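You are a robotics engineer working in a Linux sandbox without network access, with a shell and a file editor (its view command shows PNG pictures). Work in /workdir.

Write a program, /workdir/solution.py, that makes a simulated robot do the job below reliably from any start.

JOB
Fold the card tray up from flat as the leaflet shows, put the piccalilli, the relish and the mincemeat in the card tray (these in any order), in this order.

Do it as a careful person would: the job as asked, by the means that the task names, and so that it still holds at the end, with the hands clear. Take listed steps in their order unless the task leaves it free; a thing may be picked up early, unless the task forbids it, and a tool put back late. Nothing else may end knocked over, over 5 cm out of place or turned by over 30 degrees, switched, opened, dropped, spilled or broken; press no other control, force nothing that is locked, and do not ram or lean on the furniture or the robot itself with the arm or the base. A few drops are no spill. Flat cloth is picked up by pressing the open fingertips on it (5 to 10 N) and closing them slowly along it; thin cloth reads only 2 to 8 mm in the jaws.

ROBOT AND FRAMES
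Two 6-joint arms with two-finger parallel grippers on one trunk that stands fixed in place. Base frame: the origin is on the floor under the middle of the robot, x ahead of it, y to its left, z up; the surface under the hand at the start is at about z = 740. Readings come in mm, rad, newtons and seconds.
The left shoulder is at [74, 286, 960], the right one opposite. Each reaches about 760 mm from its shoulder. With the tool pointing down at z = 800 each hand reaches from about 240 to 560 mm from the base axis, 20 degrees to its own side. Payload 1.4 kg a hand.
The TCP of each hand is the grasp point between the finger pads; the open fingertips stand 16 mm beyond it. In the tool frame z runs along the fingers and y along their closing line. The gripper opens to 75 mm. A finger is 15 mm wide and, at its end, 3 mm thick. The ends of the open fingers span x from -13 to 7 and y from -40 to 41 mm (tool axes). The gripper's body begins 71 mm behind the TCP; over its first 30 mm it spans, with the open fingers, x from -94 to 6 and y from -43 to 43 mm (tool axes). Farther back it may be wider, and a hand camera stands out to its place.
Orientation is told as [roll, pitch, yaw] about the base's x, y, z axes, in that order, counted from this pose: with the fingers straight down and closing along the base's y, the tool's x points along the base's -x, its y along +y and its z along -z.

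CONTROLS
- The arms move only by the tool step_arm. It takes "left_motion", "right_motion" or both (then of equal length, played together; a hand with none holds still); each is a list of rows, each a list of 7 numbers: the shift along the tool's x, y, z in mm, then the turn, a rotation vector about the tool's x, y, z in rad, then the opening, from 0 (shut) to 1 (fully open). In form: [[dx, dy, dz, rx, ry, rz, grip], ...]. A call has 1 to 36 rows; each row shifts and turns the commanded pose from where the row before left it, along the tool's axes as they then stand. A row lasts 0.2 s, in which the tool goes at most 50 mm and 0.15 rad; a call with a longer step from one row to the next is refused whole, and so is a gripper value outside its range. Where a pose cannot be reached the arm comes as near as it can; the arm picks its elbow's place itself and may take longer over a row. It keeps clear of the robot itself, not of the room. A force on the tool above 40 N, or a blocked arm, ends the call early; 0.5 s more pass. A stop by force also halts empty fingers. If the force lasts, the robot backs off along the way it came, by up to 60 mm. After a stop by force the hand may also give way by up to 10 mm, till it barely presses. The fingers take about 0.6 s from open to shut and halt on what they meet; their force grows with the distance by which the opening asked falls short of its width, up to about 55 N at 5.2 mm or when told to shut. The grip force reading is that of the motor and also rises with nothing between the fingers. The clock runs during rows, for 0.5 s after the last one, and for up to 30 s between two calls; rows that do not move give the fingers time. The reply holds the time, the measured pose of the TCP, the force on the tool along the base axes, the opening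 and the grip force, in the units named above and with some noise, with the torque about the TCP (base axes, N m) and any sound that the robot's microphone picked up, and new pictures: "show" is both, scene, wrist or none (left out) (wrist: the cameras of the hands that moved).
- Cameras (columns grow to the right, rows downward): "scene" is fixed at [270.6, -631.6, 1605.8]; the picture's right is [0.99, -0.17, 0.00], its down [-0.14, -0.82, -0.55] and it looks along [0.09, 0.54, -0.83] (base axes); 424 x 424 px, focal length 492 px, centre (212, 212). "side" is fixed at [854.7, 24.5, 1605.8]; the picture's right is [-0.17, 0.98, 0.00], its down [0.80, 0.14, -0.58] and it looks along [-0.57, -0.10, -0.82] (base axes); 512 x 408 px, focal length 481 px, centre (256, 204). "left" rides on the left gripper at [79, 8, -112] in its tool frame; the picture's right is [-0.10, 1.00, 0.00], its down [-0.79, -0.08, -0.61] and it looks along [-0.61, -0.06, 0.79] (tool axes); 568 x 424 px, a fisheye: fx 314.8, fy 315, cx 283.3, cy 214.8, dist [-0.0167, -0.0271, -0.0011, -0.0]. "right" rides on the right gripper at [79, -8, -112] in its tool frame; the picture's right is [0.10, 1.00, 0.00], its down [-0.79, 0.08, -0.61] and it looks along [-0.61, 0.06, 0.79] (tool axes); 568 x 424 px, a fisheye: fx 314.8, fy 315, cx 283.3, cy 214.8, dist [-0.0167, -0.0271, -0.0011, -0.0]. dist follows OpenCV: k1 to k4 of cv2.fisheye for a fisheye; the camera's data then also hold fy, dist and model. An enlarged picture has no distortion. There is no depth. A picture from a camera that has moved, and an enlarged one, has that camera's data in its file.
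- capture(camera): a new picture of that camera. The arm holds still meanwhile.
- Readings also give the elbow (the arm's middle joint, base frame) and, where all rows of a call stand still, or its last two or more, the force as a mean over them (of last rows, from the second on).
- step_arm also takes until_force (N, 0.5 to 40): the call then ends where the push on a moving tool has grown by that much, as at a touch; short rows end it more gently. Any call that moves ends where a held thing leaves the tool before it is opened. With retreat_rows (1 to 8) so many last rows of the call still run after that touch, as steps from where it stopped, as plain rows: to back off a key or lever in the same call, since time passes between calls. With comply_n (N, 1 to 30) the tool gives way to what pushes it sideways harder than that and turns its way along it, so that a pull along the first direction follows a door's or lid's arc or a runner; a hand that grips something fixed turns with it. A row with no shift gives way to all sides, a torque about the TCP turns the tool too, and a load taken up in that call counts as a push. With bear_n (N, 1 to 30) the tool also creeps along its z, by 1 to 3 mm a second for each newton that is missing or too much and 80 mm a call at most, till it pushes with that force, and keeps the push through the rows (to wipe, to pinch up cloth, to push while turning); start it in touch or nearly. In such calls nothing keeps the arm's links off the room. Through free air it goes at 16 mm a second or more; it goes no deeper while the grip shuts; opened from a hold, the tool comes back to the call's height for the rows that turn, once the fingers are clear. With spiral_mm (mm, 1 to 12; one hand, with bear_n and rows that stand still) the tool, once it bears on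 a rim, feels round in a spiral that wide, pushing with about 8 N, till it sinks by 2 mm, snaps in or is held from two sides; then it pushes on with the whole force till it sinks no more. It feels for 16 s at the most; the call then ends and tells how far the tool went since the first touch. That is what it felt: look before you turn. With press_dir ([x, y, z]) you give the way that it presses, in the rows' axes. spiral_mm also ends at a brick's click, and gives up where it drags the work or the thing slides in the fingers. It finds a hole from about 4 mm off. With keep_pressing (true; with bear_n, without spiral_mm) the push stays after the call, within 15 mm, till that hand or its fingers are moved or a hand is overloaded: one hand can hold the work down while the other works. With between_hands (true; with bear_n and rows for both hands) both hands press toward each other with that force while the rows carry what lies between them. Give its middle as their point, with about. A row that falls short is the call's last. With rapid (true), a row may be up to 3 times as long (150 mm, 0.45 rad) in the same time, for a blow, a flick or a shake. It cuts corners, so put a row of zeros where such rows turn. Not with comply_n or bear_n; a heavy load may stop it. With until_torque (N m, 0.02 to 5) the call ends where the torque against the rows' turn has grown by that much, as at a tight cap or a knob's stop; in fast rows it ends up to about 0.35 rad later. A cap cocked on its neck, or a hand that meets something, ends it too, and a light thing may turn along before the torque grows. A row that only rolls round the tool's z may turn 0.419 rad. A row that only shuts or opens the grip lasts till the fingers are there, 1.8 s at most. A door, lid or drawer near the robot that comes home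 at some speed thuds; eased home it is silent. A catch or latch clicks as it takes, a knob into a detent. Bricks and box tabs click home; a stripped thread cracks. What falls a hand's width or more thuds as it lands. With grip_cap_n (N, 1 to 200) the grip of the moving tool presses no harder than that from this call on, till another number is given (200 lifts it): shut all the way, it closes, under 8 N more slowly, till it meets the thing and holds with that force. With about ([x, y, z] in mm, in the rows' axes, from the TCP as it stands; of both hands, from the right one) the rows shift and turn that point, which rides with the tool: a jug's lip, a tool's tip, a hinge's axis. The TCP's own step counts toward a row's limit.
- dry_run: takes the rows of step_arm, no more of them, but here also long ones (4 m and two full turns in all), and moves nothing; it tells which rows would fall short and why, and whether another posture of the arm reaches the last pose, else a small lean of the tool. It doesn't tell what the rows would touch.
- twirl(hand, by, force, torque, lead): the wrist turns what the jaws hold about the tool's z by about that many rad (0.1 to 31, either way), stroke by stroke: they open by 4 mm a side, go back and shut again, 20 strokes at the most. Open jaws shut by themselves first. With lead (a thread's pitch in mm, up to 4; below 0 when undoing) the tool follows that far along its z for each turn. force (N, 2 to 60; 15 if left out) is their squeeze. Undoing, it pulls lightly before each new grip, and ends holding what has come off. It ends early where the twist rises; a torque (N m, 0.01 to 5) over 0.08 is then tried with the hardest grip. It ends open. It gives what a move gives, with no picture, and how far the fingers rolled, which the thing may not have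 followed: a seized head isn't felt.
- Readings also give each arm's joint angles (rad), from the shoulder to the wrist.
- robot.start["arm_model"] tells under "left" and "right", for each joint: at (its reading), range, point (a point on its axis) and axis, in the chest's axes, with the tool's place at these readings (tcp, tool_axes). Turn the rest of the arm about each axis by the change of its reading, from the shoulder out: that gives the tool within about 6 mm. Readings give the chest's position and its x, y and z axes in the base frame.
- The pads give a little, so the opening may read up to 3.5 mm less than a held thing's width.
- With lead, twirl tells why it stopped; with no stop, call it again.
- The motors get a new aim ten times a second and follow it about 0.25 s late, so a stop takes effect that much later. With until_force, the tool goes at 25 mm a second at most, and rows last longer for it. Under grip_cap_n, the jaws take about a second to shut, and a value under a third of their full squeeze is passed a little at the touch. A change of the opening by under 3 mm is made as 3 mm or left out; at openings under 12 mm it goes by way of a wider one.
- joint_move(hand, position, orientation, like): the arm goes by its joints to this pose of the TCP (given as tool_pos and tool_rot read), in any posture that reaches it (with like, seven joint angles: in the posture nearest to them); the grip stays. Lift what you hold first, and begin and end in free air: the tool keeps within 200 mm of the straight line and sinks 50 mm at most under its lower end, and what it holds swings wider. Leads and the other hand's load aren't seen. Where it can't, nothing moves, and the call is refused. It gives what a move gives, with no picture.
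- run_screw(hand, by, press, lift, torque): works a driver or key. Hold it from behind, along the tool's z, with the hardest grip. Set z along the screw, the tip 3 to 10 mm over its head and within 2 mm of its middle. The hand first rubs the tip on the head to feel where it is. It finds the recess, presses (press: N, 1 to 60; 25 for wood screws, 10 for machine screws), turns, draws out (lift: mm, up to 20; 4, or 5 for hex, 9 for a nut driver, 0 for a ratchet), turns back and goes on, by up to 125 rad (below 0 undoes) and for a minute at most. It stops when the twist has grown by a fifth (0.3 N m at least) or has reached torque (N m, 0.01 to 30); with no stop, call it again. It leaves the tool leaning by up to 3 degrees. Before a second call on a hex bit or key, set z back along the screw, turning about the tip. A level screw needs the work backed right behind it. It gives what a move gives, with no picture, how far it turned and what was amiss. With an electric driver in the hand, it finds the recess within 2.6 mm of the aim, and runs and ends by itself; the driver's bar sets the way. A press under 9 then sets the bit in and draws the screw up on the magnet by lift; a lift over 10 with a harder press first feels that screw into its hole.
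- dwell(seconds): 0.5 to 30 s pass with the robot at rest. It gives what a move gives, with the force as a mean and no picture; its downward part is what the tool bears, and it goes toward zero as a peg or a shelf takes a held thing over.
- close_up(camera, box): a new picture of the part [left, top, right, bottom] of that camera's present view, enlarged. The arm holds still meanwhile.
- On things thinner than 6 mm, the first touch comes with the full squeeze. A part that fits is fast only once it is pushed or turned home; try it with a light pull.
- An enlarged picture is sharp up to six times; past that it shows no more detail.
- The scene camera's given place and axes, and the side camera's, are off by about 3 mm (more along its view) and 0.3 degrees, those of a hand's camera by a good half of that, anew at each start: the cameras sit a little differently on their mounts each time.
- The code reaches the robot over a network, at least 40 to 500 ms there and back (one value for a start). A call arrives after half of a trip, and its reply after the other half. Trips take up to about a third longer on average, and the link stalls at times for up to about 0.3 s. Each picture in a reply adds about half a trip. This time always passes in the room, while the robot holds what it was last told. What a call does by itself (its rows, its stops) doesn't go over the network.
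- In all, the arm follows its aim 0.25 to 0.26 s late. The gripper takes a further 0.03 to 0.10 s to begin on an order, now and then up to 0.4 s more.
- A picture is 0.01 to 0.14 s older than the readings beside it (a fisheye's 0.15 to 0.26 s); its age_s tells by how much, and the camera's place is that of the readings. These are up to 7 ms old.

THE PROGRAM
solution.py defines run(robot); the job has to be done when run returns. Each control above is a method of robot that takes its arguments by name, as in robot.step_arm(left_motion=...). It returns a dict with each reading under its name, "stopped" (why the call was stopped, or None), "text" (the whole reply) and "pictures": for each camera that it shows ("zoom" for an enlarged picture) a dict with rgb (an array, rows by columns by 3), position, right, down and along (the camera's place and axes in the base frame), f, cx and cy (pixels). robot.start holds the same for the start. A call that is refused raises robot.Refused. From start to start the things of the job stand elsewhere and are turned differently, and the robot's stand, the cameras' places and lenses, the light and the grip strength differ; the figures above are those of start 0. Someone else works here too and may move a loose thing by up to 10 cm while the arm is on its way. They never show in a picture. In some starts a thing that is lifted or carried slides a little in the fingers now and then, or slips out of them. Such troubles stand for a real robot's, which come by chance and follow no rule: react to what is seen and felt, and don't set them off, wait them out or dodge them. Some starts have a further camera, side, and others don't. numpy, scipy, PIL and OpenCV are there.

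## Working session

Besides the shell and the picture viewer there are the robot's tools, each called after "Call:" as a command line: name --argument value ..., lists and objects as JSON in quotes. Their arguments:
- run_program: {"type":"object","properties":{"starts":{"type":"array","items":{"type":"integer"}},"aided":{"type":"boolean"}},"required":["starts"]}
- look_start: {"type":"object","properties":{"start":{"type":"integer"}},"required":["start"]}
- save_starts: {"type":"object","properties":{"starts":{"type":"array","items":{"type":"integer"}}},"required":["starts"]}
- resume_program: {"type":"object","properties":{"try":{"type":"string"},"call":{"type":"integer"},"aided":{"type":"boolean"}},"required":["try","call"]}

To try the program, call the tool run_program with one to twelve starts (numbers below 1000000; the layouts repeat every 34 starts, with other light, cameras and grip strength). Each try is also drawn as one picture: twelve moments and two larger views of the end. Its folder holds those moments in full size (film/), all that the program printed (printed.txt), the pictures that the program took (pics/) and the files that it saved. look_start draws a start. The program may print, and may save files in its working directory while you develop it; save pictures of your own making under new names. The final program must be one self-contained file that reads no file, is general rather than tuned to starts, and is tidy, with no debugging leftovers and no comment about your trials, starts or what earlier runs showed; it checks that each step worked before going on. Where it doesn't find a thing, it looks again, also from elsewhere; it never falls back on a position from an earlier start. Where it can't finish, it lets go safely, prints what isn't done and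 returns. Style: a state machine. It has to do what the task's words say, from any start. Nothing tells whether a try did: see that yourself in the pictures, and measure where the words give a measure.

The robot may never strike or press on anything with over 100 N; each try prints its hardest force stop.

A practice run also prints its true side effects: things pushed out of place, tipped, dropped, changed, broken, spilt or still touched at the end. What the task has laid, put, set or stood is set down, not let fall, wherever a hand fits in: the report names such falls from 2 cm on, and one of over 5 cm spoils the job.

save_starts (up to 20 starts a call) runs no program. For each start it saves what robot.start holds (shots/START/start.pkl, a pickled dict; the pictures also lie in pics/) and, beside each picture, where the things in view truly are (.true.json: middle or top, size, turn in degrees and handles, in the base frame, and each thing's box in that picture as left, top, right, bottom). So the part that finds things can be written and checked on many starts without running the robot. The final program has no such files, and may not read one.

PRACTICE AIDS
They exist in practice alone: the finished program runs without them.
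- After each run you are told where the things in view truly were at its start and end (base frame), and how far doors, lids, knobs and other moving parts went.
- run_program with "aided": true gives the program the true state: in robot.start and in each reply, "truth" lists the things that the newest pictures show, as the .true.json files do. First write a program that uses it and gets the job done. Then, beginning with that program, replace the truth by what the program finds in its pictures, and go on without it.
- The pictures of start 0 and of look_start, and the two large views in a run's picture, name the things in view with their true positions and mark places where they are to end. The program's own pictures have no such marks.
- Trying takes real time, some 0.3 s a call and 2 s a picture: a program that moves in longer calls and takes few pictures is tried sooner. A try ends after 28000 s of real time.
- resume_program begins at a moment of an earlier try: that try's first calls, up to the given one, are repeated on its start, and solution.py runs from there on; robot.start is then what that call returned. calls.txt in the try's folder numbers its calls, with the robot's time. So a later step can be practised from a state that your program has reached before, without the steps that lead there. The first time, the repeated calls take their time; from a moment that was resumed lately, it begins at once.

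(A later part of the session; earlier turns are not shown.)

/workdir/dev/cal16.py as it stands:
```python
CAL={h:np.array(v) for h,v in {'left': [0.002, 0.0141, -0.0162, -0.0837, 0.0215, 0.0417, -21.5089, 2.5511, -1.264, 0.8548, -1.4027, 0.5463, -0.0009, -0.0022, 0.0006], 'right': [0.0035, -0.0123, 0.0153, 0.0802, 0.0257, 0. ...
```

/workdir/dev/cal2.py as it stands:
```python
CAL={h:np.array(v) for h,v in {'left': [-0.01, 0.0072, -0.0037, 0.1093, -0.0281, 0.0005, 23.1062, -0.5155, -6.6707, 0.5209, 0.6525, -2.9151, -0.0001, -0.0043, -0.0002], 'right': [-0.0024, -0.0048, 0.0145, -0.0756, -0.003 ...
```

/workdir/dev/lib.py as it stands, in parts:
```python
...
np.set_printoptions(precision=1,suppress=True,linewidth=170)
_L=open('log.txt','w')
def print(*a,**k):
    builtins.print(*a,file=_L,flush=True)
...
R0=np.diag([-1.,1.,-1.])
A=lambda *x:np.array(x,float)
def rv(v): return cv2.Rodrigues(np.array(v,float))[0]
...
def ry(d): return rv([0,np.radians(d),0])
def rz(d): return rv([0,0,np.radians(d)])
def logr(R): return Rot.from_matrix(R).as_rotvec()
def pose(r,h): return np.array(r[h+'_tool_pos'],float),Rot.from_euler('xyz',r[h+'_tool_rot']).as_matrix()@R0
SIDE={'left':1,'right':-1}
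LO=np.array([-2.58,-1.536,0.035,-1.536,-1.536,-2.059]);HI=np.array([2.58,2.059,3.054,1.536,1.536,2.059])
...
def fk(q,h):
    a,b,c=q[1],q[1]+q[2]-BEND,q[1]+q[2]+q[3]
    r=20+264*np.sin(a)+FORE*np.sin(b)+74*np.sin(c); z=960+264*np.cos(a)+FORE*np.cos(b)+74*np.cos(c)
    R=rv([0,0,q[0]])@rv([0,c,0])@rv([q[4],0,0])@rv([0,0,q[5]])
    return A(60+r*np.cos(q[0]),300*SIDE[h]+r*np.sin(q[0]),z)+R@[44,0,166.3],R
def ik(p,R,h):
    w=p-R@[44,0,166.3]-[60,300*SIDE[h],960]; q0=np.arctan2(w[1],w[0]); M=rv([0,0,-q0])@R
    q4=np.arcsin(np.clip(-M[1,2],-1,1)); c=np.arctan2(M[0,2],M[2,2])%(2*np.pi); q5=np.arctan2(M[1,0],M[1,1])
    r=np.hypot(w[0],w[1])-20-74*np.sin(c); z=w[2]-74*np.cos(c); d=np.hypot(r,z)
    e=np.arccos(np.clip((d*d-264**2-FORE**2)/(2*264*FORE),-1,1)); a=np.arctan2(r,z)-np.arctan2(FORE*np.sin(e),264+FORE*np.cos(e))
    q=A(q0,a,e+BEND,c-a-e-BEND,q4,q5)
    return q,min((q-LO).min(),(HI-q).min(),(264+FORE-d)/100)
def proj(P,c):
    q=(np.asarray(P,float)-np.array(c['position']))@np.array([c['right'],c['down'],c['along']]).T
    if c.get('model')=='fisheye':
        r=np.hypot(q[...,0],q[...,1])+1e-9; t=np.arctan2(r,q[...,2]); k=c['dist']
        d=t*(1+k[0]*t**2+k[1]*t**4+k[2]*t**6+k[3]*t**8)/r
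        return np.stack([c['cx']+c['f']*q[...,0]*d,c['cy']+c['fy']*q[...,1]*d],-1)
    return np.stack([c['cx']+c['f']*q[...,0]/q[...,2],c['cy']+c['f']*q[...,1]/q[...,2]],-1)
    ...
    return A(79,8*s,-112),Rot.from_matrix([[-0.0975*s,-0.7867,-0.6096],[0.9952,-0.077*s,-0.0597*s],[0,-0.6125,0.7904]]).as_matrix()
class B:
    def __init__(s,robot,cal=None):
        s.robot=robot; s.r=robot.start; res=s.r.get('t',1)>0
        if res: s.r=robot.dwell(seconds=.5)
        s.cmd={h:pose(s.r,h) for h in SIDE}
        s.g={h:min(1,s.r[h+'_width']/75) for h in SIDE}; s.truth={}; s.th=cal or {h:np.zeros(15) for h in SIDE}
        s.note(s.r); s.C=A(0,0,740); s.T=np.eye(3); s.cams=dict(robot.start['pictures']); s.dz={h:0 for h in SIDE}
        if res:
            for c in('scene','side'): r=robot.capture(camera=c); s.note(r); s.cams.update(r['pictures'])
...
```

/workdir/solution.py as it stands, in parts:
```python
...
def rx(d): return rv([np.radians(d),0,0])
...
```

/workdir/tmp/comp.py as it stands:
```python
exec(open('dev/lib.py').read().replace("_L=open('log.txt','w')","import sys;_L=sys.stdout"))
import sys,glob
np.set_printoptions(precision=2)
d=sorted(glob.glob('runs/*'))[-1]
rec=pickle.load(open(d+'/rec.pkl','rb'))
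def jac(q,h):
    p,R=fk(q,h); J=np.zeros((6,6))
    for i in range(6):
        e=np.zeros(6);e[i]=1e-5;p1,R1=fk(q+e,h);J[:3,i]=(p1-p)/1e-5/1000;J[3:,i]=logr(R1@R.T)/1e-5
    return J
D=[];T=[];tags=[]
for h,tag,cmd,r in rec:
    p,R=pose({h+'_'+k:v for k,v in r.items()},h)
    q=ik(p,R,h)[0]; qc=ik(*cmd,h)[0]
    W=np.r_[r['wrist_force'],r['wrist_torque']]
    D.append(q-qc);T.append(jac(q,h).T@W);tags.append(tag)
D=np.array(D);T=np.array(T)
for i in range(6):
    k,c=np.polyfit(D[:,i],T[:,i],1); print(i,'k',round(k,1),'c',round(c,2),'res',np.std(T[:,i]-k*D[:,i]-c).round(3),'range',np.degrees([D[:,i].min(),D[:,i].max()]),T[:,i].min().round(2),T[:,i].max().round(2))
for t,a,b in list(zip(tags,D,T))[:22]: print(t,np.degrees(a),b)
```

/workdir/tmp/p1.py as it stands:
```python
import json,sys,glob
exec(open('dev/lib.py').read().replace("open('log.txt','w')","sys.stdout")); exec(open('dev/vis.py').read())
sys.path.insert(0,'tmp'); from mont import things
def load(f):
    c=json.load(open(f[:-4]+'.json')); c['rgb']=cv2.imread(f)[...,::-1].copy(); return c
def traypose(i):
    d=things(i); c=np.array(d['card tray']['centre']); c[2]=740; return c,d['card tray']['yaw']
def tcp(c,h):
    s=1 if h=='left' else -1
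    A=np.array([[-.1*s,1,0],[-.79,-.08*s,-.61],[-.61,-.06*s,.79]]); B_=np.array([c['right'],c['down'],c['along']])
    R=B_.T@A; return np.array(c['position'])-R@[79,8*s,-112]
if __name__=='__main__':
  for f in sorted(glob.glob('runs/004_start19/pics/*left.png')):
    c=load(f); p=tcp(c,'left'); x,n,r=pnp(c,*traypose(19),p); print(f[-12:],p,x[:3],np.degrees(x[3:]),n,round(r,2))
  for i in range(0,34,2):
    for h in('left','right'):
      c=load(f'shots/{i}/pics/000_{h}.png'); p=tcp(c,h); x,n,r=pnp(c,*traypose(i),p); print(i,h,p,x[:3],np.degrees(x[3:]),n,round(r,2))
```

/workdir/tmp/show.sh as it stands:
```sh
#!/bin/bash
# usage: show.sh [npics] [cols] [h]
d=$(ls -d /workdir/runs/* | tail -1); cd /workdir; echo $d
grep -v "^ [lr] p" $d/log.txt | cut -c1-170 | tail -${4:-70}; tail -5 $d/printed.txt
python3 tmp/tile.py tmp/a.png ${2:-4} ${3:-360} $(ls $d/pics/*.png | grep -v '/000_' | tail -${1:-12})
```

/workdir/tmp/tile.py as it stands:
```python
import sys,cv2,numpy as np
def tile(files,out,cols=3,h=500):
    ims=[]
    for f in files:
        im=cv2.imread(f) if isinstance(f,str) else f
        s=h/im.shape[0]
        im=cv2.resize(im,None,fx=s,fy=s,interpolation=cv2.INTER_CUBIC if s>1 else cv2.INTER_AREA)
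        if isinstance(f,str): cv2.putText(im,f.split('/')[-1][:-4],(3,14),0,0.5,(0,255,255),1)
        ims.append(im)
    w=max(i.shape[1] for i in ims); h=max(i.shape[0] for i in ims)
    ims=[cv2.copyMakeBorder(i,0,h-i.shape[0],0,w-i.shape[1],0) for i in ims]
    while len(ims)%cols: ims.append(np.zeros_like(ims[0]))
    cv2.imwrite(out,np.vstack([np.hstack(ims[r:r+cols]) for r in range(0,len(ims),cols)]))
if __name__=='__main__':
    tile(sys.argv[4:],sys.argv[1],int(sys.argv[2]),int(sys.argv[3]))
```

```bash
cd /workdir; sed -n 23,66p runs/019_start16/log.txt | cut -c1-100 | awk 'NR<12 || (NR>21 && NR<34)'; cat >> tmp/comp.py <<'EOF'
print()
for t,a,b in list(zip(tags,D,T))[22:55]:
    if np.abs(np.degrees(a[2]))<3: print(t,np.degrees(a),b)
EOF
python3 tmp/comp.py | tail -n +30 | head -24
```

```text
 r p [-11.4 -20.6  15.4] e [-1.4 -0.6  0.4] ea 0.8 F [ 0.3 -1.   2. ] w 0.0 
z r p [-12.1 -21.3   6.8] e [-2.1 -1.3  3.8] ea 0.8 F [-4.5 -2.7 16.1] w 0.0 
z r p [-12.1 -22.1   6.2] e [-2.1 -2.1  6.2] ea 0.9 F [-7.  -3.7 23.1] w 0.0 
z r p [-12.2 -23.    4.8] e [-2.2 -3.   8.8] ea 1.0 F [-8.5 -2.8 30.5] w 0.0 
z r p [-13.8 -24.    0.8] e [-3.8 -4.   8.8] ea 1.6 F [-7.8 -1.8 33.7] w 0.0 
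z r p [-11.7 -22.8   6.6] e [-1.7 -2.8 20.6] ea 1.2 F [-6.8 -2.1 16.9] w 0.0 stopped in row 3 (right
z r p [-11.7 -22.8   6.6] e [-1.7 -2.8 14.6] ea 1.4 F [-6.9 -1.8 17.9] w 0.0 stopped in row 4 (right
z r p [-11.7 -22.9   6.6] e [-1.7 -2.9 20.6] ea 1.7 F [-6.4 -1.5 18.9] w 0.0 stopped in row 4 (right
xy r p [-11.5 -23.1   6.3] e [-16.5  -3.1  20.3] ea 2.8 F [-1.5  1.2 17.6] w 0.0 stopped in row 4 (r
xy r p [-11.9 -22.8   6.7] e [13.1 -2.8 20.7] ea 2.6 F [-7.9 -1.9 18.4] w 0.0 stopped in row 5 (righ
xy r p [-11.6 -22.6   6.7] e [-1.6 -2.6 20.7] ea 2.3 F [-3.2 -1.3 16.7] w 0.0 stopped in row 4 (righ
 r p [-11.  -21.4  10.6] e [-1.  -1.4 -4.4] ea 0.7 F [-0.7  0.1  1.5] w 0.0 
z r p [-13.3 -20.4   5.5] e [-3.3 -0.4  2.5] ea 1.2 F [-0.7 -1.8 18.5] w 0.0 
z r p [-13.6 -20.2   4.9] e [-3.6 -0.2  4.9] ea 1.3 F [ 0.8 -1.8 23.1] w 0.0 
z r p [-14.3 -20.5   3.5] e [-4.3 -0.5  7.5] ea 1.7 F [-1.7 -5.1 28.6] w 0.0 
z r p [-17.1 -21.5   0.1] e [-7.1 -1.5  8.1] ea 2.2 F [-1.1 -4.3 30.7] w 0.0 
z r p [-18.3 -22.   -2.6] e [-8.3 -2.  11.4] ea 2.9 F [-0.7 -5.2 37.1] w 0.0 
z r p [-16.5 -21.1   0.6] e [-6.5 -1.1  8.6] ea 2.6 F [ 0.2 -5.6 30.7] w 0.0 
z r p [-18.3 -22.2  -2.5] e [-8.3 -2.2 11.5] ea 3.0 F [-2.9 -5.3 37.4] w 0.0 
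xy r p [-15.5 -22.3  -1.8] e [-20.5  -2.3  12.2] ea 5.8 F [-2.7 -5.  33.9] w 0.0 
xy r p [-13.7 -19.7   5.7] e [11.3  0.3 19.7] ea 2.1 F [-3.1 -2.1 18. ] w 0.0 stopped in row 6 (righ
xy r p [-13.8 -19.7   5.8] e [-3.8  0.3 19.8] ea 2.4 F [-0.  -2.3 17. ] w 0.0 stopped in row 6 (righ
xy r p [-13.9 -19.5   5.3] e [ -3.9 -14.5  19.3] ea 3.4 F [ 1.3  0.2 17.3] w 0.0 stopped in row 5 (r
 [-0.23 -0.1  -0.16  0.67 -0.65 -0.37] [-0.38 -0.71 -0.39 -0.06  0.14 -0.09]
z [-0.18 -0.63 -0.39  1.75 -0.39 -0.26] [-0.08 -5.02 -1.5   0.38  0.16 -0.15]
z [-0.16 -1.03 -0.43  2.24 -0.18 -0.39] [-0.08 -7.16 -2.03  0.59  0.25 -0.15]
z [-0.13 -1.44 -0.56  2.94  0.17 -0.28] [ 0.52 -9.8  -3.38  0.36  0.09 -0.09]
z [-0.14 -1.45 -0.75  3.73  0.15 -0.36] [  0.78 -11.07  -4.34   0.08   0.04  -0.1 ]
z [-0.13 -3.32 -1.01  5.27  0.13 -0.58] [ 0.49 -4.98 -0.96  0.75  0.05 -0.14]
z [ 0.15 -2.31 -0.82  4.03  0.71 -0.61] [ 0.63 -5.48 -1.33  0.57  0.02 -0.12]
z [ 0.29 -3.23 -1.14  5.43  1.06 -0.5 ] [ 0.62 -5.94 -1.77  0.43  0.   -0.06]
xy [ 0.81 -4.32  0.63  6.37  0.19 -0.02] [ 0.7  -6.42 -3.6  -0.58 -0.08  0.03]
xy [-0.32 -2.25 -2.46  3.8   1.71 -2.09] [ 0.79 -5.44 -1.06  0.66  0.04 -0.14]
xy [ 0.69 -3.51 -0.35  4.25  1.76 -0.97] [ 0.12 -5.54 -2.35 -0.05  0.21 -0.13]
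xy [-0.4  -3.92  0.42  4.75  2.95 -2.94] [ 0.89 -5.68 -2.53 -0.11  0.05 -0.02]
xy [ 1.87 -2.56 -2.49  5.76  0.49  0.57] [ 0.28 -5.11 -0.9   0.77  0.02 -0.14]
xy [ 0.08 -3.44 -0.65  4.62  0.42 -1.36] [ 0.51 -5.59 -1.09  0.8   0.02 -0.09]
rot [ 1.21 -2.89 -2.53  7.57  2.79 -1.25] [-0.16 -5.83 -1.28  0.61  0.1  -0.11]
rot [-1.2  -4.36  1.26  2.1  -2.43 -1.63] [ 0.49 -5.61 -1.72  0.4   0.2  -0.09]
rot [ 1.02 -3.65  0.73  2.41  2.57 -0.99] [ 0.31 -5.64 -1.87  0.53  0.08 -0.07]
rot [ 0.95 -3.31 -0.95  5.3   3.09  2.52] [ 0.17 -5.81 -1.18  0.72  0.17 -0.22]
rot [ 0.04 -3.82  0.46  2.42 -0.74 -7.62] [ 1.05 -5.78 -2.89 -0.37 -0.1  -0.02]
 [-0.    0.86  0.85 -1.26  0.2   0.43] [ 0.25  1.05  0.51 -0.   -0.08  0.02]
 [-0.17  0.65  0.04 -0.26 -0.02  0.29] [ 0.15 -0.43 -0.05  0.17 -0.05  0.07]
z [-0.22 -0.21 -0.18  1.15 -0.67  0.38] [-0.58 -6.7  -3.12  0.41 -0.26  0.26]
z [-0.19 -0.56 -0.2   1.5  -0.69  0.51] [-0.86 -8.76 -4.61  0.05 -0.24  0.21]
z [-0.33 -0.75 -0.52  2.39 -0.98  0.43] [ -1.55 -10.19  -4.35   0.88  -0.16   0.23]
```

```bash
cd /workdir
python3 - <<'EOF'
s=open('dev/lib.py').read()
a=s.index("class B:")
head=s[:a]
body='''
KQ=A(300,380,330,10,11,8)*1000
TIP=A(0,0,16)
def jac(q,h):
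    p,R=fk(q,h); J=np.zeros((6,6))
    for i in range(6):
        p1,R1=fk(q+1e-5*np.eye(6)[i],h); J[:,i]=np.r_[p1-p,logr(R1@R.T)]/1e-5
    return J
class W:
    """waypoint: tool point `tip` at p (tray frame), orientation R, opening g mm, force F at tip, torque M (N mm)"""
    def __init__(s,p=None,R=None,g=None,n=1,tip=None,F=None,M=None): s.p,s.R,s.g,s.n,s.tip,s.F,s.M=p,R,g,n,tip,F,M
def hold(n=2,g=None): return W(n=n,g=g,F='keep')
class B:
    def __init__(s,robot,cal=None,dz=(0,0)):
        s.robot=robot; s.r=robot.start; res=s.r.get('t',1)>0
        if res: s.r=robot.dwell(seconds=.5)
        s.cmd={h:pose(s.r,h) for h in SIDE}; s.dz=dict(zip(SIDE,dz))
        s.g={h:min(75,s.r[h+'_width']) for h in SIDE}; s.truth={}; s.th=cal or {h:np.zeros(15) for h in SIDE}
        s.note(s.r); s.C=A(0,0,740); s.T=np.eye(3); s.cams=dict(robot.start.get('pictures') or {})
        s.goal={h:s.true(h,*s.cmd[h]) for h in SIDE}; s.load={h:np.zeros(6) for h in SIDE}; s.tip={h:TIP for h in SIDE}
        if res:
            for c in('scene','side'): r=robot.capture(camera=c); s.note(r); s.cams.update(r['pictures'])
    def frame(s):
        t=s.truth['card tray']; s.C=A(*t['centre'][:2],740); s.T=rz(t['yaw']%180-90); s.flip=t['yaw']>0
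    def note(s,r):
        if 'left_tool_pos' in r: s.r=r
        for x in r.get('truth') or []: s.truth[x['name']]=x
    def true(s,h,p,R):
        P,Q=fk(ik(p,R,h)[0]+s.th[h][:6],h); return P+s.th[h][6:9]+[0,0,s.dz[h]],Q
    def read(s,h,P,Q,w):
        q,m=ik(P-s.th[h][6:9]-[0,0,s.dz[h]]+.2*w[:3],Q,h); q=q-s.th[h][:6]
        if w.any(): q=q+jac(q,h).T@w/KQ
        m=min(m+.03,(q-LO).min(),(HI-q).min())
        if m<0.0: print('   LIMIT',h,P,np.degrees(q),round(m,2)); raise SystemExit
        return fk(q,h)
    def now(s,h,tip=TIP,goal=False):
        P,Q=s.goal[h] if goal else s.true(h,*pose(s.r,h)); return s.T.T@(P+Q@tip-s.C),s.T.T@Q
    def rows(s,h,ways,step):
        p,R=s.cmd[h]; g=s.g[h]; out=[]; P,Q=s.goal[h]; w0=s.load[h]
        for w in ways:
            keep=isinstance(w.F,str)
            tip=s.tip[h] if keep else TIP if w.tip is None else A(*w.tip); G=g if w.g is None else w.g; s.tip[h]=tip
            t0=P+Q@tip; t1=t0 if w.p is None else s.C+s.T@A(*w.p); Q1=Q if w.R is None else s.T@w.R; a=logr(Q.T@Q1)
            if keep: w1=w0
            else:
                F=np.zeros(3) if w.F is None else s.T@A(*w.F); w1=np.r_[F,np.cross(Q1@tip,F)+(0 if w.M is None else s.T@A(*w.M))]
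            e=s.read(h,t1-Q1@tip,Q1,w1)
            n=int(max(w.n,np.ceil(np.linalg.norm(e[0]-p)/step),np.ceil(np.linalg.norm(t1-t0)/step),np.ceil(np.linalg.norm(logr(R.T@e[1]))/.11)))
            for k in range(1,n+1):
                Qk=Q@rv(a*k/n); Pk=t0+(t1-t0)*k/n-Qk@tip; wk=w0+(w1-w0)*k/n; p1,R1=s.read(h,Pk,Qk,wk)
                out.append(([float(x) for x in(*(R.T@(p1-p)),*logr(R.T@R1),np.clip((g+(G-g)*k/n)/75,0,1))],(p1,R1),(Pk,Qk),wk)); p,R=p1,R1
            P,Q,g,w0=Pk,Qk,G,w1
        return out
    def go(s,left=None,right=None,step=30,tag='',**kw):
        rows={h:s.rows(h,w,step) for h,w in(('left',left),('right',right)) if w}
        n=max(map(len,rows.values()))
        for h,v in rows.items(): v+=[([0,0,0,0,0,0,v[-1][0][6]],*v[-1][1:])]*(n-len(v))
        for i in range(0,n,36):
            r=s.robot.step_arm(**{h+'_motion':[x[0] for x in v[i:i+36]] for h,v in rows.items()},**kw); s.note(r)
            if r['stopped']: break
        for h,v in rows.items():
            _,s.cmd[h],s.goal[h],s.load[h]=v[-1]; s.g[h]=v[-1][0][6]*75
            p,R=s.now(h,s.tip[h]); c,Q=s.now(h,s.tip[h],True)
            if tag or r['stopped']: print(tag,h[0],'p',p,'e',p-c,'ea',np.degrees(logr(R@Q.T)),'F',np.round(s.T.T@r[h+'_wrist_force']),'w',r[h+'_width'],'gf',r[h+'_grip_force'],(r['stopped'] or '')[:60])
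            if r['stopped']: s.cmd[h]=pose(r,h); s.goal[h]=s.true(h,*s.cmd[h]); s.load[h]=np.zeros(6)
        x=[l[:150] for l in r['text'].split('\\n') if not l.startswith(('stops so','t:','left_','right_','chest','left joints','right joints','stopped'))]
        if x: print('  TEXT',x)
        return r
    def state(s,tag=''):
        t=s.truth['card tray']; f={'f':'b','b':'f','l':'r','r':'l'} if s.flip else {}
        print('  ==',tag,' '.join(''.join(f.get(w[0],w[0]) for w in n.split()[2:])+'='+str(round(x['now'])) for n,x in sorted(s.truth.items()) if 'now' in x and abs(x['now'])>.5),np.round(s.T.T@(t['centre']-s.C)),t['yaw'],t['tilt'])
    def see(s,cam,tag=''):
        r=s.robot.capture(camera=cam); s.note(r); s.state(tag); return r
    def zoom(s,cam='side',at=(0,0,20),half=230,tag=''):
        c=s.cams[cam]; P=s.C+s.T@A(*at); m=proj(P,c); w=half*c['f']/np.linalg.norm(P-c['position']); H,W=c['rgb'].shape[:2]
        r=s.robot.close_up(camera=cam,box=[int(max(0,m[0]-w)),int(max(0,m[1]-w)),int(min(W,m[0]+w)),int(min(H,m[1]+w))]); s.note(r); s.state(tag)
        return r
def cs(a): return np.cos(np.radians(a)),np.sin(np.radians(a))
def ang(b,n):
    if b.flip: n=' '.join({'front':'back','back':'front','left':'right','right':'left'}.get(w,w) for w in n.split())
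    return b.truth['card tray '+n]['now']
'''
open('dev/lib2.py','w').write(head+body)
EOF
cat > dev/e10.py <<'EOF'
def run(robot):
    b=B(robot,CAL,(2,3)); b.frame()
    h='right'; RB=rz(90)@R0; Y=-20
    G=lambda *w,**k:b.go(**{h:list(w)},**k)
    def st(t): b.see(h,t); return ang(b,'back wall')
    G(W((70,Y,70),RB,75))
    a=st('')
    for rnd in range(3):
        b.frame(); xe=56.5+48.5*cs(a)[0]+3*cs(a)[1]; xi=xe+3-75; hh=48.5*cs(a)[1]
        def at(ph,w,g,P=22,lift=0,n=4): return W((xi,Y,3+3*cs(ph)[1]*(ph>0)),ry(-ph)@RB,g,n,(0,w/2,16),(0,0,-P+lift),(0,-lift*w,0))
        G(W((xi,Y,60),RB,75,1,(0,37.5,16)),W((xi,Y,8),None,75,3,(0,37.5,16)),at(0,75,75),hold(),tag='touch')
        G(hold(1,20),hold(8),grip_cap_n=10,tag='shut'); w=b.r[h+'_width']
        for ph in(8,16,24,30,35):
            G(at(ph,w,15,22,5),hold(),tag=f'ph{ph}'); a=st(ph); w=b.r[h+'_width']
            if a-ph>58: break
        if a-ph>50: break
        G(hold(4,75),W((xi,Y,20),ry(-10)@RB,75,3,(0,37.5,16)),W((xi,Y,60),RB,75,3,(0,37.5,16))); a=st('rel')
    G(hold(1,0),hold(6),grip_cap_n=16,tag='close'); st('')
EOF
cat dev/lib2.py dev/cal16.py dev/e10.py > solution.py
```

```text
(no output)
```

Call:
resume_program --try "017_start16" --call 66 --aided true

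```text
start 16: the program ran to its end; ended at 174 s after 49 calls; force stops 0; side effects: none; picture: runs/020_start16/film.png
truly, at the start (base frame, mm): card tray middle [423.0, -80.0, 741.0], turned -88.0 degrees; piccalilli middle [611.0, 129.0, 775.0], turned -23.0 degrees; card tray inside top [427.0, -80.0, 743.0], turned -88.0 degrees; relish middle [663.0, -196.0, 775.0], turned 135.0 degrees; mincemeat middle [625.0, 16.0, 775.0], turned 20.0 degrees; card tray right front ear middle [349.0, -217.0, 741.0], turned to 0.0 degrees (shut 90.0, open 0.0); card tray right outer wall middle [428.0, -217.0, 741.0], turned to 0.0 degrees (shut 90.0, open 0.0); card tray right wall top middle [429.0, -244.0, 741.0], turned to -0.0 degrees (shut 90.0, open 0.0); card tray front wall middle [342.0, -83.0, 741.0], turned to -0.0 degrees (shut 90.0, open 0.0); card tray right inner wall middle [431.0, -271.0, 741.0], turned to -0.0 degrees (shut 90.0, open 0.0); card tray right back ear middle [507.0, -211.0, 741.0], turned to -0.0 degrees (shut 90.0, open 0.0); card tray back wall middle [503.0, -76.0, 741.0], turned to -0.0 degrees (shut 90.0, open 0.0); card tray left front ear middle [338.0, 51.0, 741.0], turned to -0.0 degrees (shut 90.0, open 0.0); card tray left outer wall middle [417.0, 58.0, 741.0], turned to 0.0 degrees (shut 90.0, open 0.0); card tray left wall top middle [416.0, 85.0, 741.0], turned to -0.0 degrees (shut 90.0, open 0.0); card tray left inner wall middle [415.0, 112.0, 741.0], turned to -0.0 degrees (shut 90.0, open 0.0)
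truly, at the end (base frame, mm): card tray middle [357.0, -88.0, 741.0], turned -87.0 degrees; piccalilli middle [611.0, 129.0, 775.0], turned -23.0 degrees; card tray inside top [361.0, -88.0, 743.0], turned -87.0 degrees; relish middle [663.0, -196.0, 775.0], turned 135.0 degrees; mincemeat middle [625.0, 16.0, 775.0], turned 20.0 degrees; card tray back wall middle [436.0, -83.0, 751.0], turned to 23.1 degrees (shut 90.0, open 0.0); card tray right back ear middle [442.0, -218.0, 750.0], turned to 0.0 degrees (shut 90.0, open 0.0); card tray right outer wall middle [365.0, -225.0, 742.0], turned to 0.1 degrees (shut 90.0, open 0.0); card tray left back ear middle [427.0, 51.0, 750.0], turned to 0.0 degrees (shut 90.0, open 0.0); card tray right wall top middle [367.0, -252.0, 742.0], turned to -0.1 degrees (shut 90.0, open 0.0); card tray front wall middle [277.0, -92.0, 742.0], turned to 0.1 degrees (shut 90.0, open 0.0); card tray left outer wall middle [349.0, 49.0, 742.0], turned to 0.3 degrees (shut 90.0, open 0.0); card tray right inner wall middle [368.0, -279.0, 742.0], turned to -0.0 degrees (shut 90.0, open 0.0); card tray right front ear middle [286.0, -227.0, 742.0], turned to 0.2 degrees (shut 90.0, open 0.0); card tray left wall top middle [348.0, 77.0, 742.0], turned to -0.0 degrees (shut 90.0, open 0.0); card tray left front ear middle [271.0, 42.0, 742.0], turned to 0.1 degrees (shut 90.0, open 0.0)
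truly, parts that move: card tray right front ear turns from 90 (shut) to 0 (open) degrees: 0 at the start, 0 to 0.2 on the way, 0.2 at the end; card tray right outer wall turns from 90 (shut) to 0 (open) degrees: 0 at the start, 0 to 0.2 on the way, 0.1 at the end; card tray right wall top turns from 90 (shut) to 0 (open) degrees: -0 at the start, -0.1 to -0 on the way, -0.1 at the end; card tray front wall turns from 90 (shut) to 0 (open) degrees: -0 at the start, -0 to 0.1 on the way, 0.1 at the end; card tray right inner wall turns from 90 (shut) to 0 (open) degrees: -0 at the start, -0 to -0 on the way, -0 at the end; card tray right back ear turns from 90 (shut) to 0 (open) degrees: -0 at the start, -0 to -0 on the way, 0 at the end; card tray back wall turns from 90 (shut) to 0 (open) degrees: -0 at the start, -0 to 48 on the way, 23.1 at the end; card tray left front ear turns from 90 (shut) to 0 (open) degrees: -0 at the start, -0 to 0.2 on the way, 0.1 at the end
```

```bash
cd /workdir; tmp/show.sh 15 5 300 | cut -c1-130
```

```text
/workdir/runs/020_start16
  ==  bw=13 [0. 0. 1.] -87.0 0
touch r p [ 32.3 -18.   -2.1] e [-0.2  2.  -5.1] ea [0.6 0.3 0.1] F [-2. -1. 24.] w 74.8 gf 0.0 
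shut r p [ 32.2 -18.1  -2.1] e [-0.2  1.9 -5.1] ea [ 0.4  0.2 -0. ] F [-2. -0. 25.] w 70.0 gf 13.0 
ph8 r p [ 32.9 -18.5  -0.6] e [ 0.5  1.5 -4. ] ea [ 0.6 -0.1  0. ] F [ 4.  3. 18.] w 68.6 gf 6.5 
  == 8 bw=26 [-1.  0.  1.] -87.0 0
ph16 r p [ 32.3 -18.1  -1.3] e [-0.1  1.9 -5.1] ea [0.6 0.3 0.1] F [ 3.  3. 18.] w 63.8 gf 5.9 
  == 16 bw=37 [-2.  0.  1.] -87.0 0
ph24 r p [ 30.4 -16.3  -2.7] e [-2.   3.7 -6.9] ea [1.3 0.6 0.4] F [ 1. -1.  5.] w 47.5 gf 0.0 
  == 24 bw=19 [-17.  -0.   1.] -87.0 0
ph30 r p [ 23.3 -17.2  -7.1] e [ -9.1   2.8 -11.6] ea [1.6 2.6 0.2] F [3. 1. 8.] w 16.9 gf 0.0 
  == 30 bw=18 [-17.  -0.   1.] -87.0 0
ph35 r p [ 28.8 -16.7  -3.7] e [-3.7  3.3 -8.4] ea [1.4 1.5 0.3] F [ 7.  3. 13.] w 14.7 gf 0.0 
  == 35 bw=18 [-19.  -1.   2.] -87.0 0
  == rel bw=18 [-27.  -2.   1.] -87.0 0
touch r p [ 32.3 -18.8  -1.9] e [ 0.8  1.2 -4.9] ea [ 0.8 -0.1  0.1] F [-2. -0. 24.] w 74.8 gf 0.0 
shut r p [ 30.8 -19.4  -1.8] e [-0.7  0.6 -4.8] ea [ 0.7  0.5 -0.1] F [ 2.  1. 24.] w 70.2 gf 7.7 
ph8 r p [ 31.9 -19.6  -0.8] e [ 0.4  0.4 -4.2] ea [ 0.2 -0.1 -0.1] F [ 3.  3. 20.] w 66.7 gf 5.7 
  == 8 bw=31 [0. 0. 1.] -87.0 0
ph16 r p [ 32.8 -18.2  -1.3] e [ 1.2  1.8 -5.1] ea [ 0.6 -0.1  0. ] F [ 4.  2. 16.] w 60.9 gf 8.6 
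  == 16 bw=42 [-1.  0.  1.] -87.0 0
ph24 r p [ 30.5 -17.6  -2.8] e [-1.   2.4 -7. ] ea [1.  0.9 0.1] F [-0. -0. 13.] w 43.8 gf 4.9 
  == 24 bw=33 [-18.  -0.   1.] -87.0 0
ph30 r p [ 33.3 -17.2  -1.4] e [ 1.8  2.8 -5.9] ea [1.  0.2 0.3] F [ 6.  2. 15.] w 42.7 gf 10.5 
  == 30 bw=40 [-19.  -0.   1.] -87.0 0
ph35 r p [ 30.4 -17.8  -0.9] e [-1.1  2.2 -5.6] ea [0.9 1.  0.2] F [ 6.  2. 15.] w 42.2 gf 7.9 
  == 35 bw=44 [-22.  -1.   1.] -87.0 0
  == rel bw=20 [-28.  -1.   1.] -87.0 0
touch r p [ 31.8 -19.6  -1.8] e [ 0.8  0.4 -4.8] ea [0.5 0.1 0.2] F [-1. -0. 25.] w 74.8 gf 0.0 
shut r p [ 29.9 -20.4  -1.9] e [-1.2 -0.4 -4.9] ea [ 0.   0.4 -0. ] F [ 3.  0. 26.] w 70.0 gf 6.7 
ph8 r p [ 32.4 -20.4  -0.7] e [ 1.3 -0.4 -4.1] ea [ 0.1 -0.1 -0.1] F [ 2.  3. 17.] w 65.1 gf 8.1 
  == 8 bw=34 [0. 0. 1.] -87.0 0
ph16 r p [ 32.8 -18.8  -1.2] e [ 1.7  1.2 -5. ] ea [ 0.5 -0.1  0. ] F [ 2.  2. 17.] w 59.6 gf 6.7 
  == 16 bw=44 [-2.  0.  1.] -87.0 0
ph24 r p [ 31.9 -17.3  -1.6] e [ 0.8  2.7 -5.9] ea [ 1.1 -0.1  0.4] F [ 4.  2. 13.] w 51.0 gf 5.4 
  == 24 bw=47 [-9.  0.  1.] -87.0 0
ph30 r p [ 30.8 -17.6  -1.5] e [-0.2  2.4 -6. ] ea [1.3 0.3 0.2] F [ 5.  3. 13.] w 41.8 gf 10.2 
  == 30 bw=43 [-20.   0.   1.] -87.0 0
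ph35 r p [ 32.2 -17.7  -0.5] e [ 1.2  2.3 -5.2] ea [1.1 0.4 0.1] F [ 6.  2. 15.] w 41.8 gf 9.9 
  == 35 bw=48 [-20.   0.   1.] -87.0 0
  == rel bw=23 [-26.  -1.   1.] -87.0 0
close r p [ 30.2 -21.3  59. ] e [-0.9 -1.3 -1. ] ea [ 0.1  0.3 -0.1] F [0. 2. 0.] w 0.0 gf 0.1 
  ==  bw=23 [-26.  -1.   1.] -87.0 0
```

```bash
cd /workdir
cat > dev/e11.py <<'EOF'
def run(robot):
    b=B(robot,CAL,(2,3)); b.frame()
    RB={h:rx(-15*s)@rz(-90*s)@R0 for h,s in SIDE.items()}
    def G(f,**k): return b.go(**{h:f(h,SIDE[h]) for h in SIDE},**k)
    def st(t): b.see('right',t); return ang(b,'back wall')
    b.go(right=[W((70,-95,90),RB['right'],75)]); b.go(left=[W((70,95,90),RB['left'],75)])
    a=st('')
    for rnd in range(3):
        b.frame(); xe=56.5+48.5*cs(a)[0]+3*cs(a)[1]; xi=xe+3-75
        wd=lambda h:b.r[h+'_width']
        def at(h,s,ph,w,g,P=22,lift=0,n=4): return W((xi,95*s,3+3*cs(ph)[1]),ry(-ph)@RB[h],g,n,(7,-s*w/2,16),(0,0,-P+lift),(0,-lift*w,0))
        up=lambda h,s,z,ph=0:W((xi,95*s,z),ry(-ph)@RB[h],75,3,(7,-s*37.5,16))
        G(lambda h,s:[up(h,s,60),up(h,s,8),at(h,s,0,75,75,20),hold()],tag='touch')
        G(lambda h,s:[hold(1,20),hold(8)],grip_cap_n=8)
        for ph in(8,16,24,30,35):
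            G(lambda h,s:[at(h,s,ph,wd(h),15,22,3),hold()],tag=f'ph{ph}'); a=st(ph)
            if a>100: break
        G(lambda h,s:[hold(4,75),up(h,s,15,10),up(h,s,70)]); a=st('rel')
        if a>58: break
    b.zoom('scene',(0,0,20),200)
EOF
cat dev/lib2.py dev/cal16.py dev/e11.py > solution.py; tail -3 runs/020_start16/calls.txt
```

```text
113 166.9 s capture
114 173.3 s step_arm
115 173.4 s capture
```

Call:
resume_program --try "020_start16" --call 114 --aided true

```text
start 16: the program ran to its end; ended at 228 s after 32 calls; force stops 1, the hardest at 40 N; side effects: none; picture: runs/021_start16/film.png
truly, at the start (base frame, mm): card tray middle [423.0, -80.0, 741.0], turned -88.0 degrees; piccalilli middle [611.0, 129.0, 775.0], turned -23.0 degrees; card tray inside top [427.0, -80.0, 743.0], turned -88.0 degrees; relish middle [663.0, -196.0, 775.0], turned 135.0 degrees; mincemeat middle [625.0, 16.0, 775.0], turned 20.0 degrees; card tray right front ear middle [349.0, -217.0, 741.0], turned to 0.0 degrees (shut 90.0, open 0.0); card tray right outer wall middle [428.0, -217.0, 741.0], turned to 0.0 degrees (shut 90.0, open 0.0); card tray right wall top middle [429.0, -244.0, 741.0], turned to -0.0 degrees (shut 90.0, open 0.0); card tray front wall middle [342.0, -83.0, 741.0], turned to -0.0 degrees (shut 90.0, open 0.0); card tray right inner wall middle [431.0, -271.0, 741.0], turned to -0.0 degrees (shut 90.0, open 0.0); card tray right back ear middle [507.0, -211.0, 741.0], turned to -0.0 degrees (shut 90.0, open 0.0); card tray back wall middle [503.0, -76.0, 741.0], turned to -0.0 degrees (shut 90.0, open 0.0); card tray left front ear middle [338.0, 51.0, 741.0], turned to -0.0 degrees (shut 90.0, open 0.0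); card tray left outer wall middle [417.0, 58.0, 741.0], turned to 0.0 degrees (shut 90.0, open 0.0); card tray left wall top middle [416.0, 85.0, 741.0], turned to -0.0 degrees (shut 90.0, open 0.0); card tray left inner wall middle [415.0, 112.0, 741.0], turned to -0.0 degrees (shut 90.0, open 0.0)
truly, at the end (base frame, mm): card tray middle [205.0, -273.0, 118.0], turned 99.0 degrees; piccalilli middle [611.0, 129.0, 775.0], turned -23.0 degrees; card tray inside top [202.0, -273.0, 115.0], turned 99.0 degrees; relish middle [663.0, -196.0, 775.0], turned 135.0 degrees; mincemeat middle [625.0, 16.0, 775.0], turned 20.0 degrees; leaflet middle [812.0, 93.0, 873.0], turned -99.0 degrees
truly, parts that move: card tray right front ear turns from 90 (shut) to 0 (open) degrees: 0 at the start, 0 to 0.2 on the way, 0.2 at the end; card tray right outer wall turns from 90 (shut) to 0 (open) degrees: 0 at the start, 0 to 1 on the way, 0.6 at the end; card tray right wall top turns from 90 (shut) to 0 (open) degrees: -0 at the start, -0.1 to -0 on the way, -0 at the end; card tray front wall turns from 90 (shut) to 0 (open) degrees: -0 at the start, -0 to 0.1 on the way, 0.1 at the end; card tray right inner wall turns from 90 (shut) to 0 (open) degrees: -0 at the start, -0 to -0 on the way, -0 at the end; card tray right back ear turns from 90 (shut) to 0 (open) degrees: -0 at the start, -1.2 to 0.7 on the way, -1.2 at the end; card tray back wall turns from 90 (shut) to 0 (open) degrees: -0 at the start, -0.1 to 100.9 on the way, 15.5 at the end; card tray left front ear turns from 90 (shut) to 0 (open) degrees: -0 at the start, -0 to 0.2 on the way, 0.1 at the end
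```

```bash
cd /workdir; tmp/show.sh 15 5 300 | cut -c1-130
```

```text
/workdir/runs/021_start16
  ==  bw=23 [0. 0. 1.] -87.0 0
touch l p [35.3 95.5 -3.1] e [ 5.   0.5 -6.1] ea [ 0.1 -1.3 -0.3] F [-4.  3. 19.] w 75.0 gf 0.1 
touch r p [ 29.8 -97.7  -1.3] e [-0.5 -2.7 -4.3] ea [-0.8  0.2  0.5] F [-2.  0. 19.] w 74.6 gf 0.0 
ph8 l p [39.4 93.8 -2.8] e [ 9.1 -1.2 -6.3] ea [-0.3 -2.6  0.1] F [ 3. -1. 13.] w 49.9 gf 6.1 
ph8 r p [ 30.8 -96.1  -1.3] e [ 0.5 -1.1 -4.7] ea [-0.6  0.1  0.3] F [ 1. -0. 15.] w 60.1 gf 5.3 
  == 8 bw=41 [0. 0. 1.] -87.0 0
ph16 l p [40.2 94.2 -2.6] e [ 9.9 -0.8 -6.4] ea [-0.3 -2.3  0.4] F [3. 1. 7.] w 38.5 gf 4.1 
ph16 r p [ 30.1 -96.5  -2.1] e [-0.2 -1.5 -5.9] ea [-0.5  0.   0.4] F [ 4.  1. 10.] w 47.1 gf 1.4 
  == 16 bw=53 [-9. -1.  1.] -87.0 0
ph24 l p [36.8 93.8  0.6] e [ 6.5 -1.2 -3.6] ea [-0.4 -1.3 -0. ] F [ 6.  0. 14.] w 33.0 gf 5.8 
ph24 r p [ 22.7 -98.   -3.4] e [-7.6 -3.  -7.6] ea [-0.3  2.1 -0.8] F [ 7.  1. 11.] w 35.0 gf 6.1 
  == 24 bw=65 [-18.   1.   1.] -88.0 0
ph30 l p [28.8 91.9 -1.8] e [-1.5 -3.1 -6.3] ea [-1.1  0.5 -0.1] F [-1. -0.  2.] w 15.0 gf 0.1 stopped in row 6 (left hand): the h
ph30 r p [ 25.9 -97.8  -1.6] e [-4.4 -2.8 -6.1] ea [-0.2  1.3 -1.1] F [1. 0. 4.] w 13.9 gf 3.3 stopped in row 6 (left hand): the h
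  == 30 bw=101 [-19.  -1.   2.] -87.0 1
  == rel bw=52 [-25.  -1.   1.] -86.0 0
touch l p [ 13.6 100.9  -2.9] e [-3.   5.9 -5.9] ea [ 1.6  0.6 -0.4] F [-8.  4. 25.] w 74.6 gf 0.0 
touch r p [  8.8 -99.5  -3.6] e [-7.9 -4.5 -6.6] ea [-1.4  1.6  0.9] F [-6. -1. 29.] w 74.1 gf 0.1 
ph8 l p [  7.4 100.   -3.5] e [-9.2  5.  -6.9] ea [ 0.9  2.3 -0.2] F [-2.  2. 18.] w 40.7 gf 0.4 
ph8 r p [  7.3 -98.3  -3.6] e [-9.3 -3.3 -7. ] ea [-0.9  2.2  0.7] F [-0.  1. 21.] w 24.4 gf 1.2 
  == 8 bw=10 lbe=1 low=1 rbe=1 row=1 [-11.   7.   1.] -90.0 0
ph16 l p [ 7.5 99.6 -4.4] e [-9.1  4.6 -8.3] ea [ 0.8  2.7 -0.4] F [ 1. -1. 16.] w 15.8 gf 0.0 
ph16 r p [  9.9 -97.   -3.5] e [-6.7 -2.  -7.3] ea [-0.2  1.7  1. ] F [ 8.  1. 12.] w 14.7 gf 0.0 
  == 16 bw=15 lbe=1 low=1 rbe=1 row=1 [-11.   8.   1.] -91.0 0
ph24 l p [ 15.7 100.9  -2.3] e [-1.   5.9 -6.5] ea [ 1.3  0.6 -0.5] F [ 5.  2. 15.] w 15.2 gf 0.0 
ph24 r p [  6.7 -96.1  -3. ] e [-10.   -1.1  -7.2] ea [-0.2  2.5  1. ] F [ 8.  1. 14.] w 14.3 gf 0.1 
  == 24 bw=15 lbe=1 low=1 rbe=1 row=1 [-13.   8.   1.] -92.0 0
ph30 l p [18.6 99.5  2.1] e [ 1.9  4.5 -2.4] ea [ 1.   0.1 -0.3] F [-1.  3.  2.] w 16.1 gf 0.1 stopped in row 6 (left hand): the f
ph30 r p [ 15.7 -94.2   2.6] e [-1.   0.8 -1.9] ea [-0.3  0.5  1.2] F [-1. -2.  3.] w 15.4 gf 0.1 stopped in row 6 (left hand): th
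  == 30 bw=16 lbe=1 rbe=1 row=1 [-14.   8.   1.] -92.0 0
ph35 l p [ 13.5 103.1  -2.5] e [-3.1  8.1 -7.2] ea [ 1.9  1.3 -0.2] F [ 5.  3. 20.] w 14.7 gf 0.0 
ph35 r p [  1.4 -94.1  -6.8] e [-15.2   0.9 -11.5] ea [0.3 3.7 0.6] F [ 8.  1. 17.] w 14.1 gf 0.0 
  == 35 bw=16 lbe=1 rbe=1 row=1 [-14.   8.   1.] -92.0 0
  == rel bw=16 lbe=1 rbe=-1 row=1 [-139. -257. -564.] 93.0 76
   LIMIT left [ 275.6 -260.1  817.3] [-67.2  79.2  14.7  76.8   3.8  16.9] -0.61
```

```bash
cd /workdir
python3 - <<'EOF'
exec(open('dev/lib2.py').read().replace("_L=open('log.txt','w')","import sys;_L=sys.stdout"))
h='right'
for yaw in(90,-90):
 for ph in(30,45,55):
  for y in(-95,-200):
    out=[]
    for psi in(0,15,25,35,45):
        R=ry(ph)@rx(psi)@rz(yaw)@R0
        ok=[x for x in range(150,750,5) if ik(A(x,y,748)-R@[0,0,16],R,h)[1]>.12]
        out.append((ok[0],ok[-1]) if ok else None)
    print('yaw',yaw,'ph',ph,'y',y,out)
EOF
cat tmp/top.py | head -40
```

```text
yaw 90 ph 30 y -95 [(150, 360), (150, 400), (150, 425), (150, 450), (150, 470)]
yaw 90 ph 30 y -200 [(150, 395), (150, 415), (150, 425), (150, 430), (150, 435)]
yaw 90 ph 45 y -95 [(150, 265), (150, 310), (150, 335), (150, 360), (150, 385)]
yaw 90 ph 45 y -200 [(150, 300), (150, 320), (150, 330), (150, 335), (150, 345)]
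yaw 90 ph 55 y -95 [(150, 205), (150, 250), (150, 275), (150, 305), (150, 330)]
yaw 90 ph 55 y -200 [(150, 240), (150, 260), (150, 270), (150, 280), (150, 285)]
yaw -90 ph 30 y -95 [(335, 390), (265, 435), (230, 455), (200, 475), (180, 495)]
yaw -90 ph 30 y -200 [(150, 410), (150, 430), (150, 440), (150, 450), (150, 455)]
yaw -90 ph 45 y -95 [(230, 295), (185, 345), (165, 370), (150, 395), (150, 420)]
yaw -90 ph 45 y -200 [(150, 315), (150, 340), (150, 350), (150, 365), (150, 375)]
yaw -90 ph 55 y -95 [(155, 240), (150, 285), (150, 310), (150, 340), (150, 370)]
yaw -90 ph 55 y -200 [(150, 255), (150, 280), (150, 295), (150, 310), (150, 325)]
import sys
exec(open('tmp/p1.py').read().split("if __name__")[0])
from tile import tile
ims=[]
for i in range(34):
    s=pickle.load(open(f'shots/{i}/start.pkl','rb')); d=things(i)
    X,Y=np.meshgrid(np.arange(800,120,-3.),np.arange(560,-480,-3.),indexing='ij'); P=np.stack([X,Y,X*0+740],-1)
    best=None
    for n in('scene','side'):
        c=s['pictures'][n]; m=proj(P,c).astype(np.float32); o=cv2.remap(c['rgb'][...,::-1],m[...,0],m[...,1],cv2.INTER_LINEAR)
        f=o.astype(float); sc=ndi.gaussian_filter(f.max(2)-f.min(2),2)
        if best is None: best,bs=o,sc
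        else: best=np.where((sc>bs)[...,None],o,best)
    best=np.ascontiguousarray(best)
    for x in(200,300,400,500,600): cv2.line(best,(0,(800-x)//3),(347,(800-x)//3),(255,0,0) if x==300 else (120,120,120))
    cv2.putText(best,str(i),(3,16),0,.6,(0,255,255),2); ims.append(best)
    if 'leaflet' in d: print(i,d['leaflet'])
tile(ims,'tmp/a.png',6,227)
```

```bash
cd /workdir; cat > dev/e12.py <<'EOF'
def run(robot):
    b=B(robot,CAL,(0,1)); b.frame()
    h='left'; G=lambda *w,**k:b.go(**{h:list(w)},**k)
    b.go(right=[W((-100,-250,200),R0,0)])
    def slide(name,R,tip,p,g=0,P=12):
        p=A(*p); G(W(p+[0,0,70],R,g,1,tip),W(p+[0,0,6],R,g,3,tip),W(p,R,g,5,tip,(0,0,-P)),hold())
        out=[]; p0=b.now(h,tip)[0]
        for f in(2,4,6,8,10,13,16):
            G(W(p,R,g,3,tip,(0,f,-P)),hold()); q=b.now(h,tip)[0]; out.append(round(q[1]-p0[1]))
            if q[1]-p0[1]>14: break
        print(name,out,'z',round(p0[2],1),b.r[h+'_wrist_force']); G(W(q,R,g,4,tip),W(q+[0,0,70],R,g,2,tip))
    p=(-150,190,0)
    slide('flat',R0,(0,0,16),p)
    slide('lean+x',ry(-25)@R0,(7,0,16),p)
    slide('lean-x',ry(15)@R0,(-5,0,16),p)
    for t in(10,20,35): slide(f'tilt{t}',ry(-t)@rz(-90)@R0,(0,3,16),p)
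    slide('padcorner',ry(-20)@rz(-90)@R0,(0,-15,16),p,30)
    slide('card',R0,(0,0,16),(0,0,3),P=20); b.see('scene')
EOF
cat dev/lib2.py dev/cal2.py dev/e12.py > solution.py
```

```text
(no output)
```

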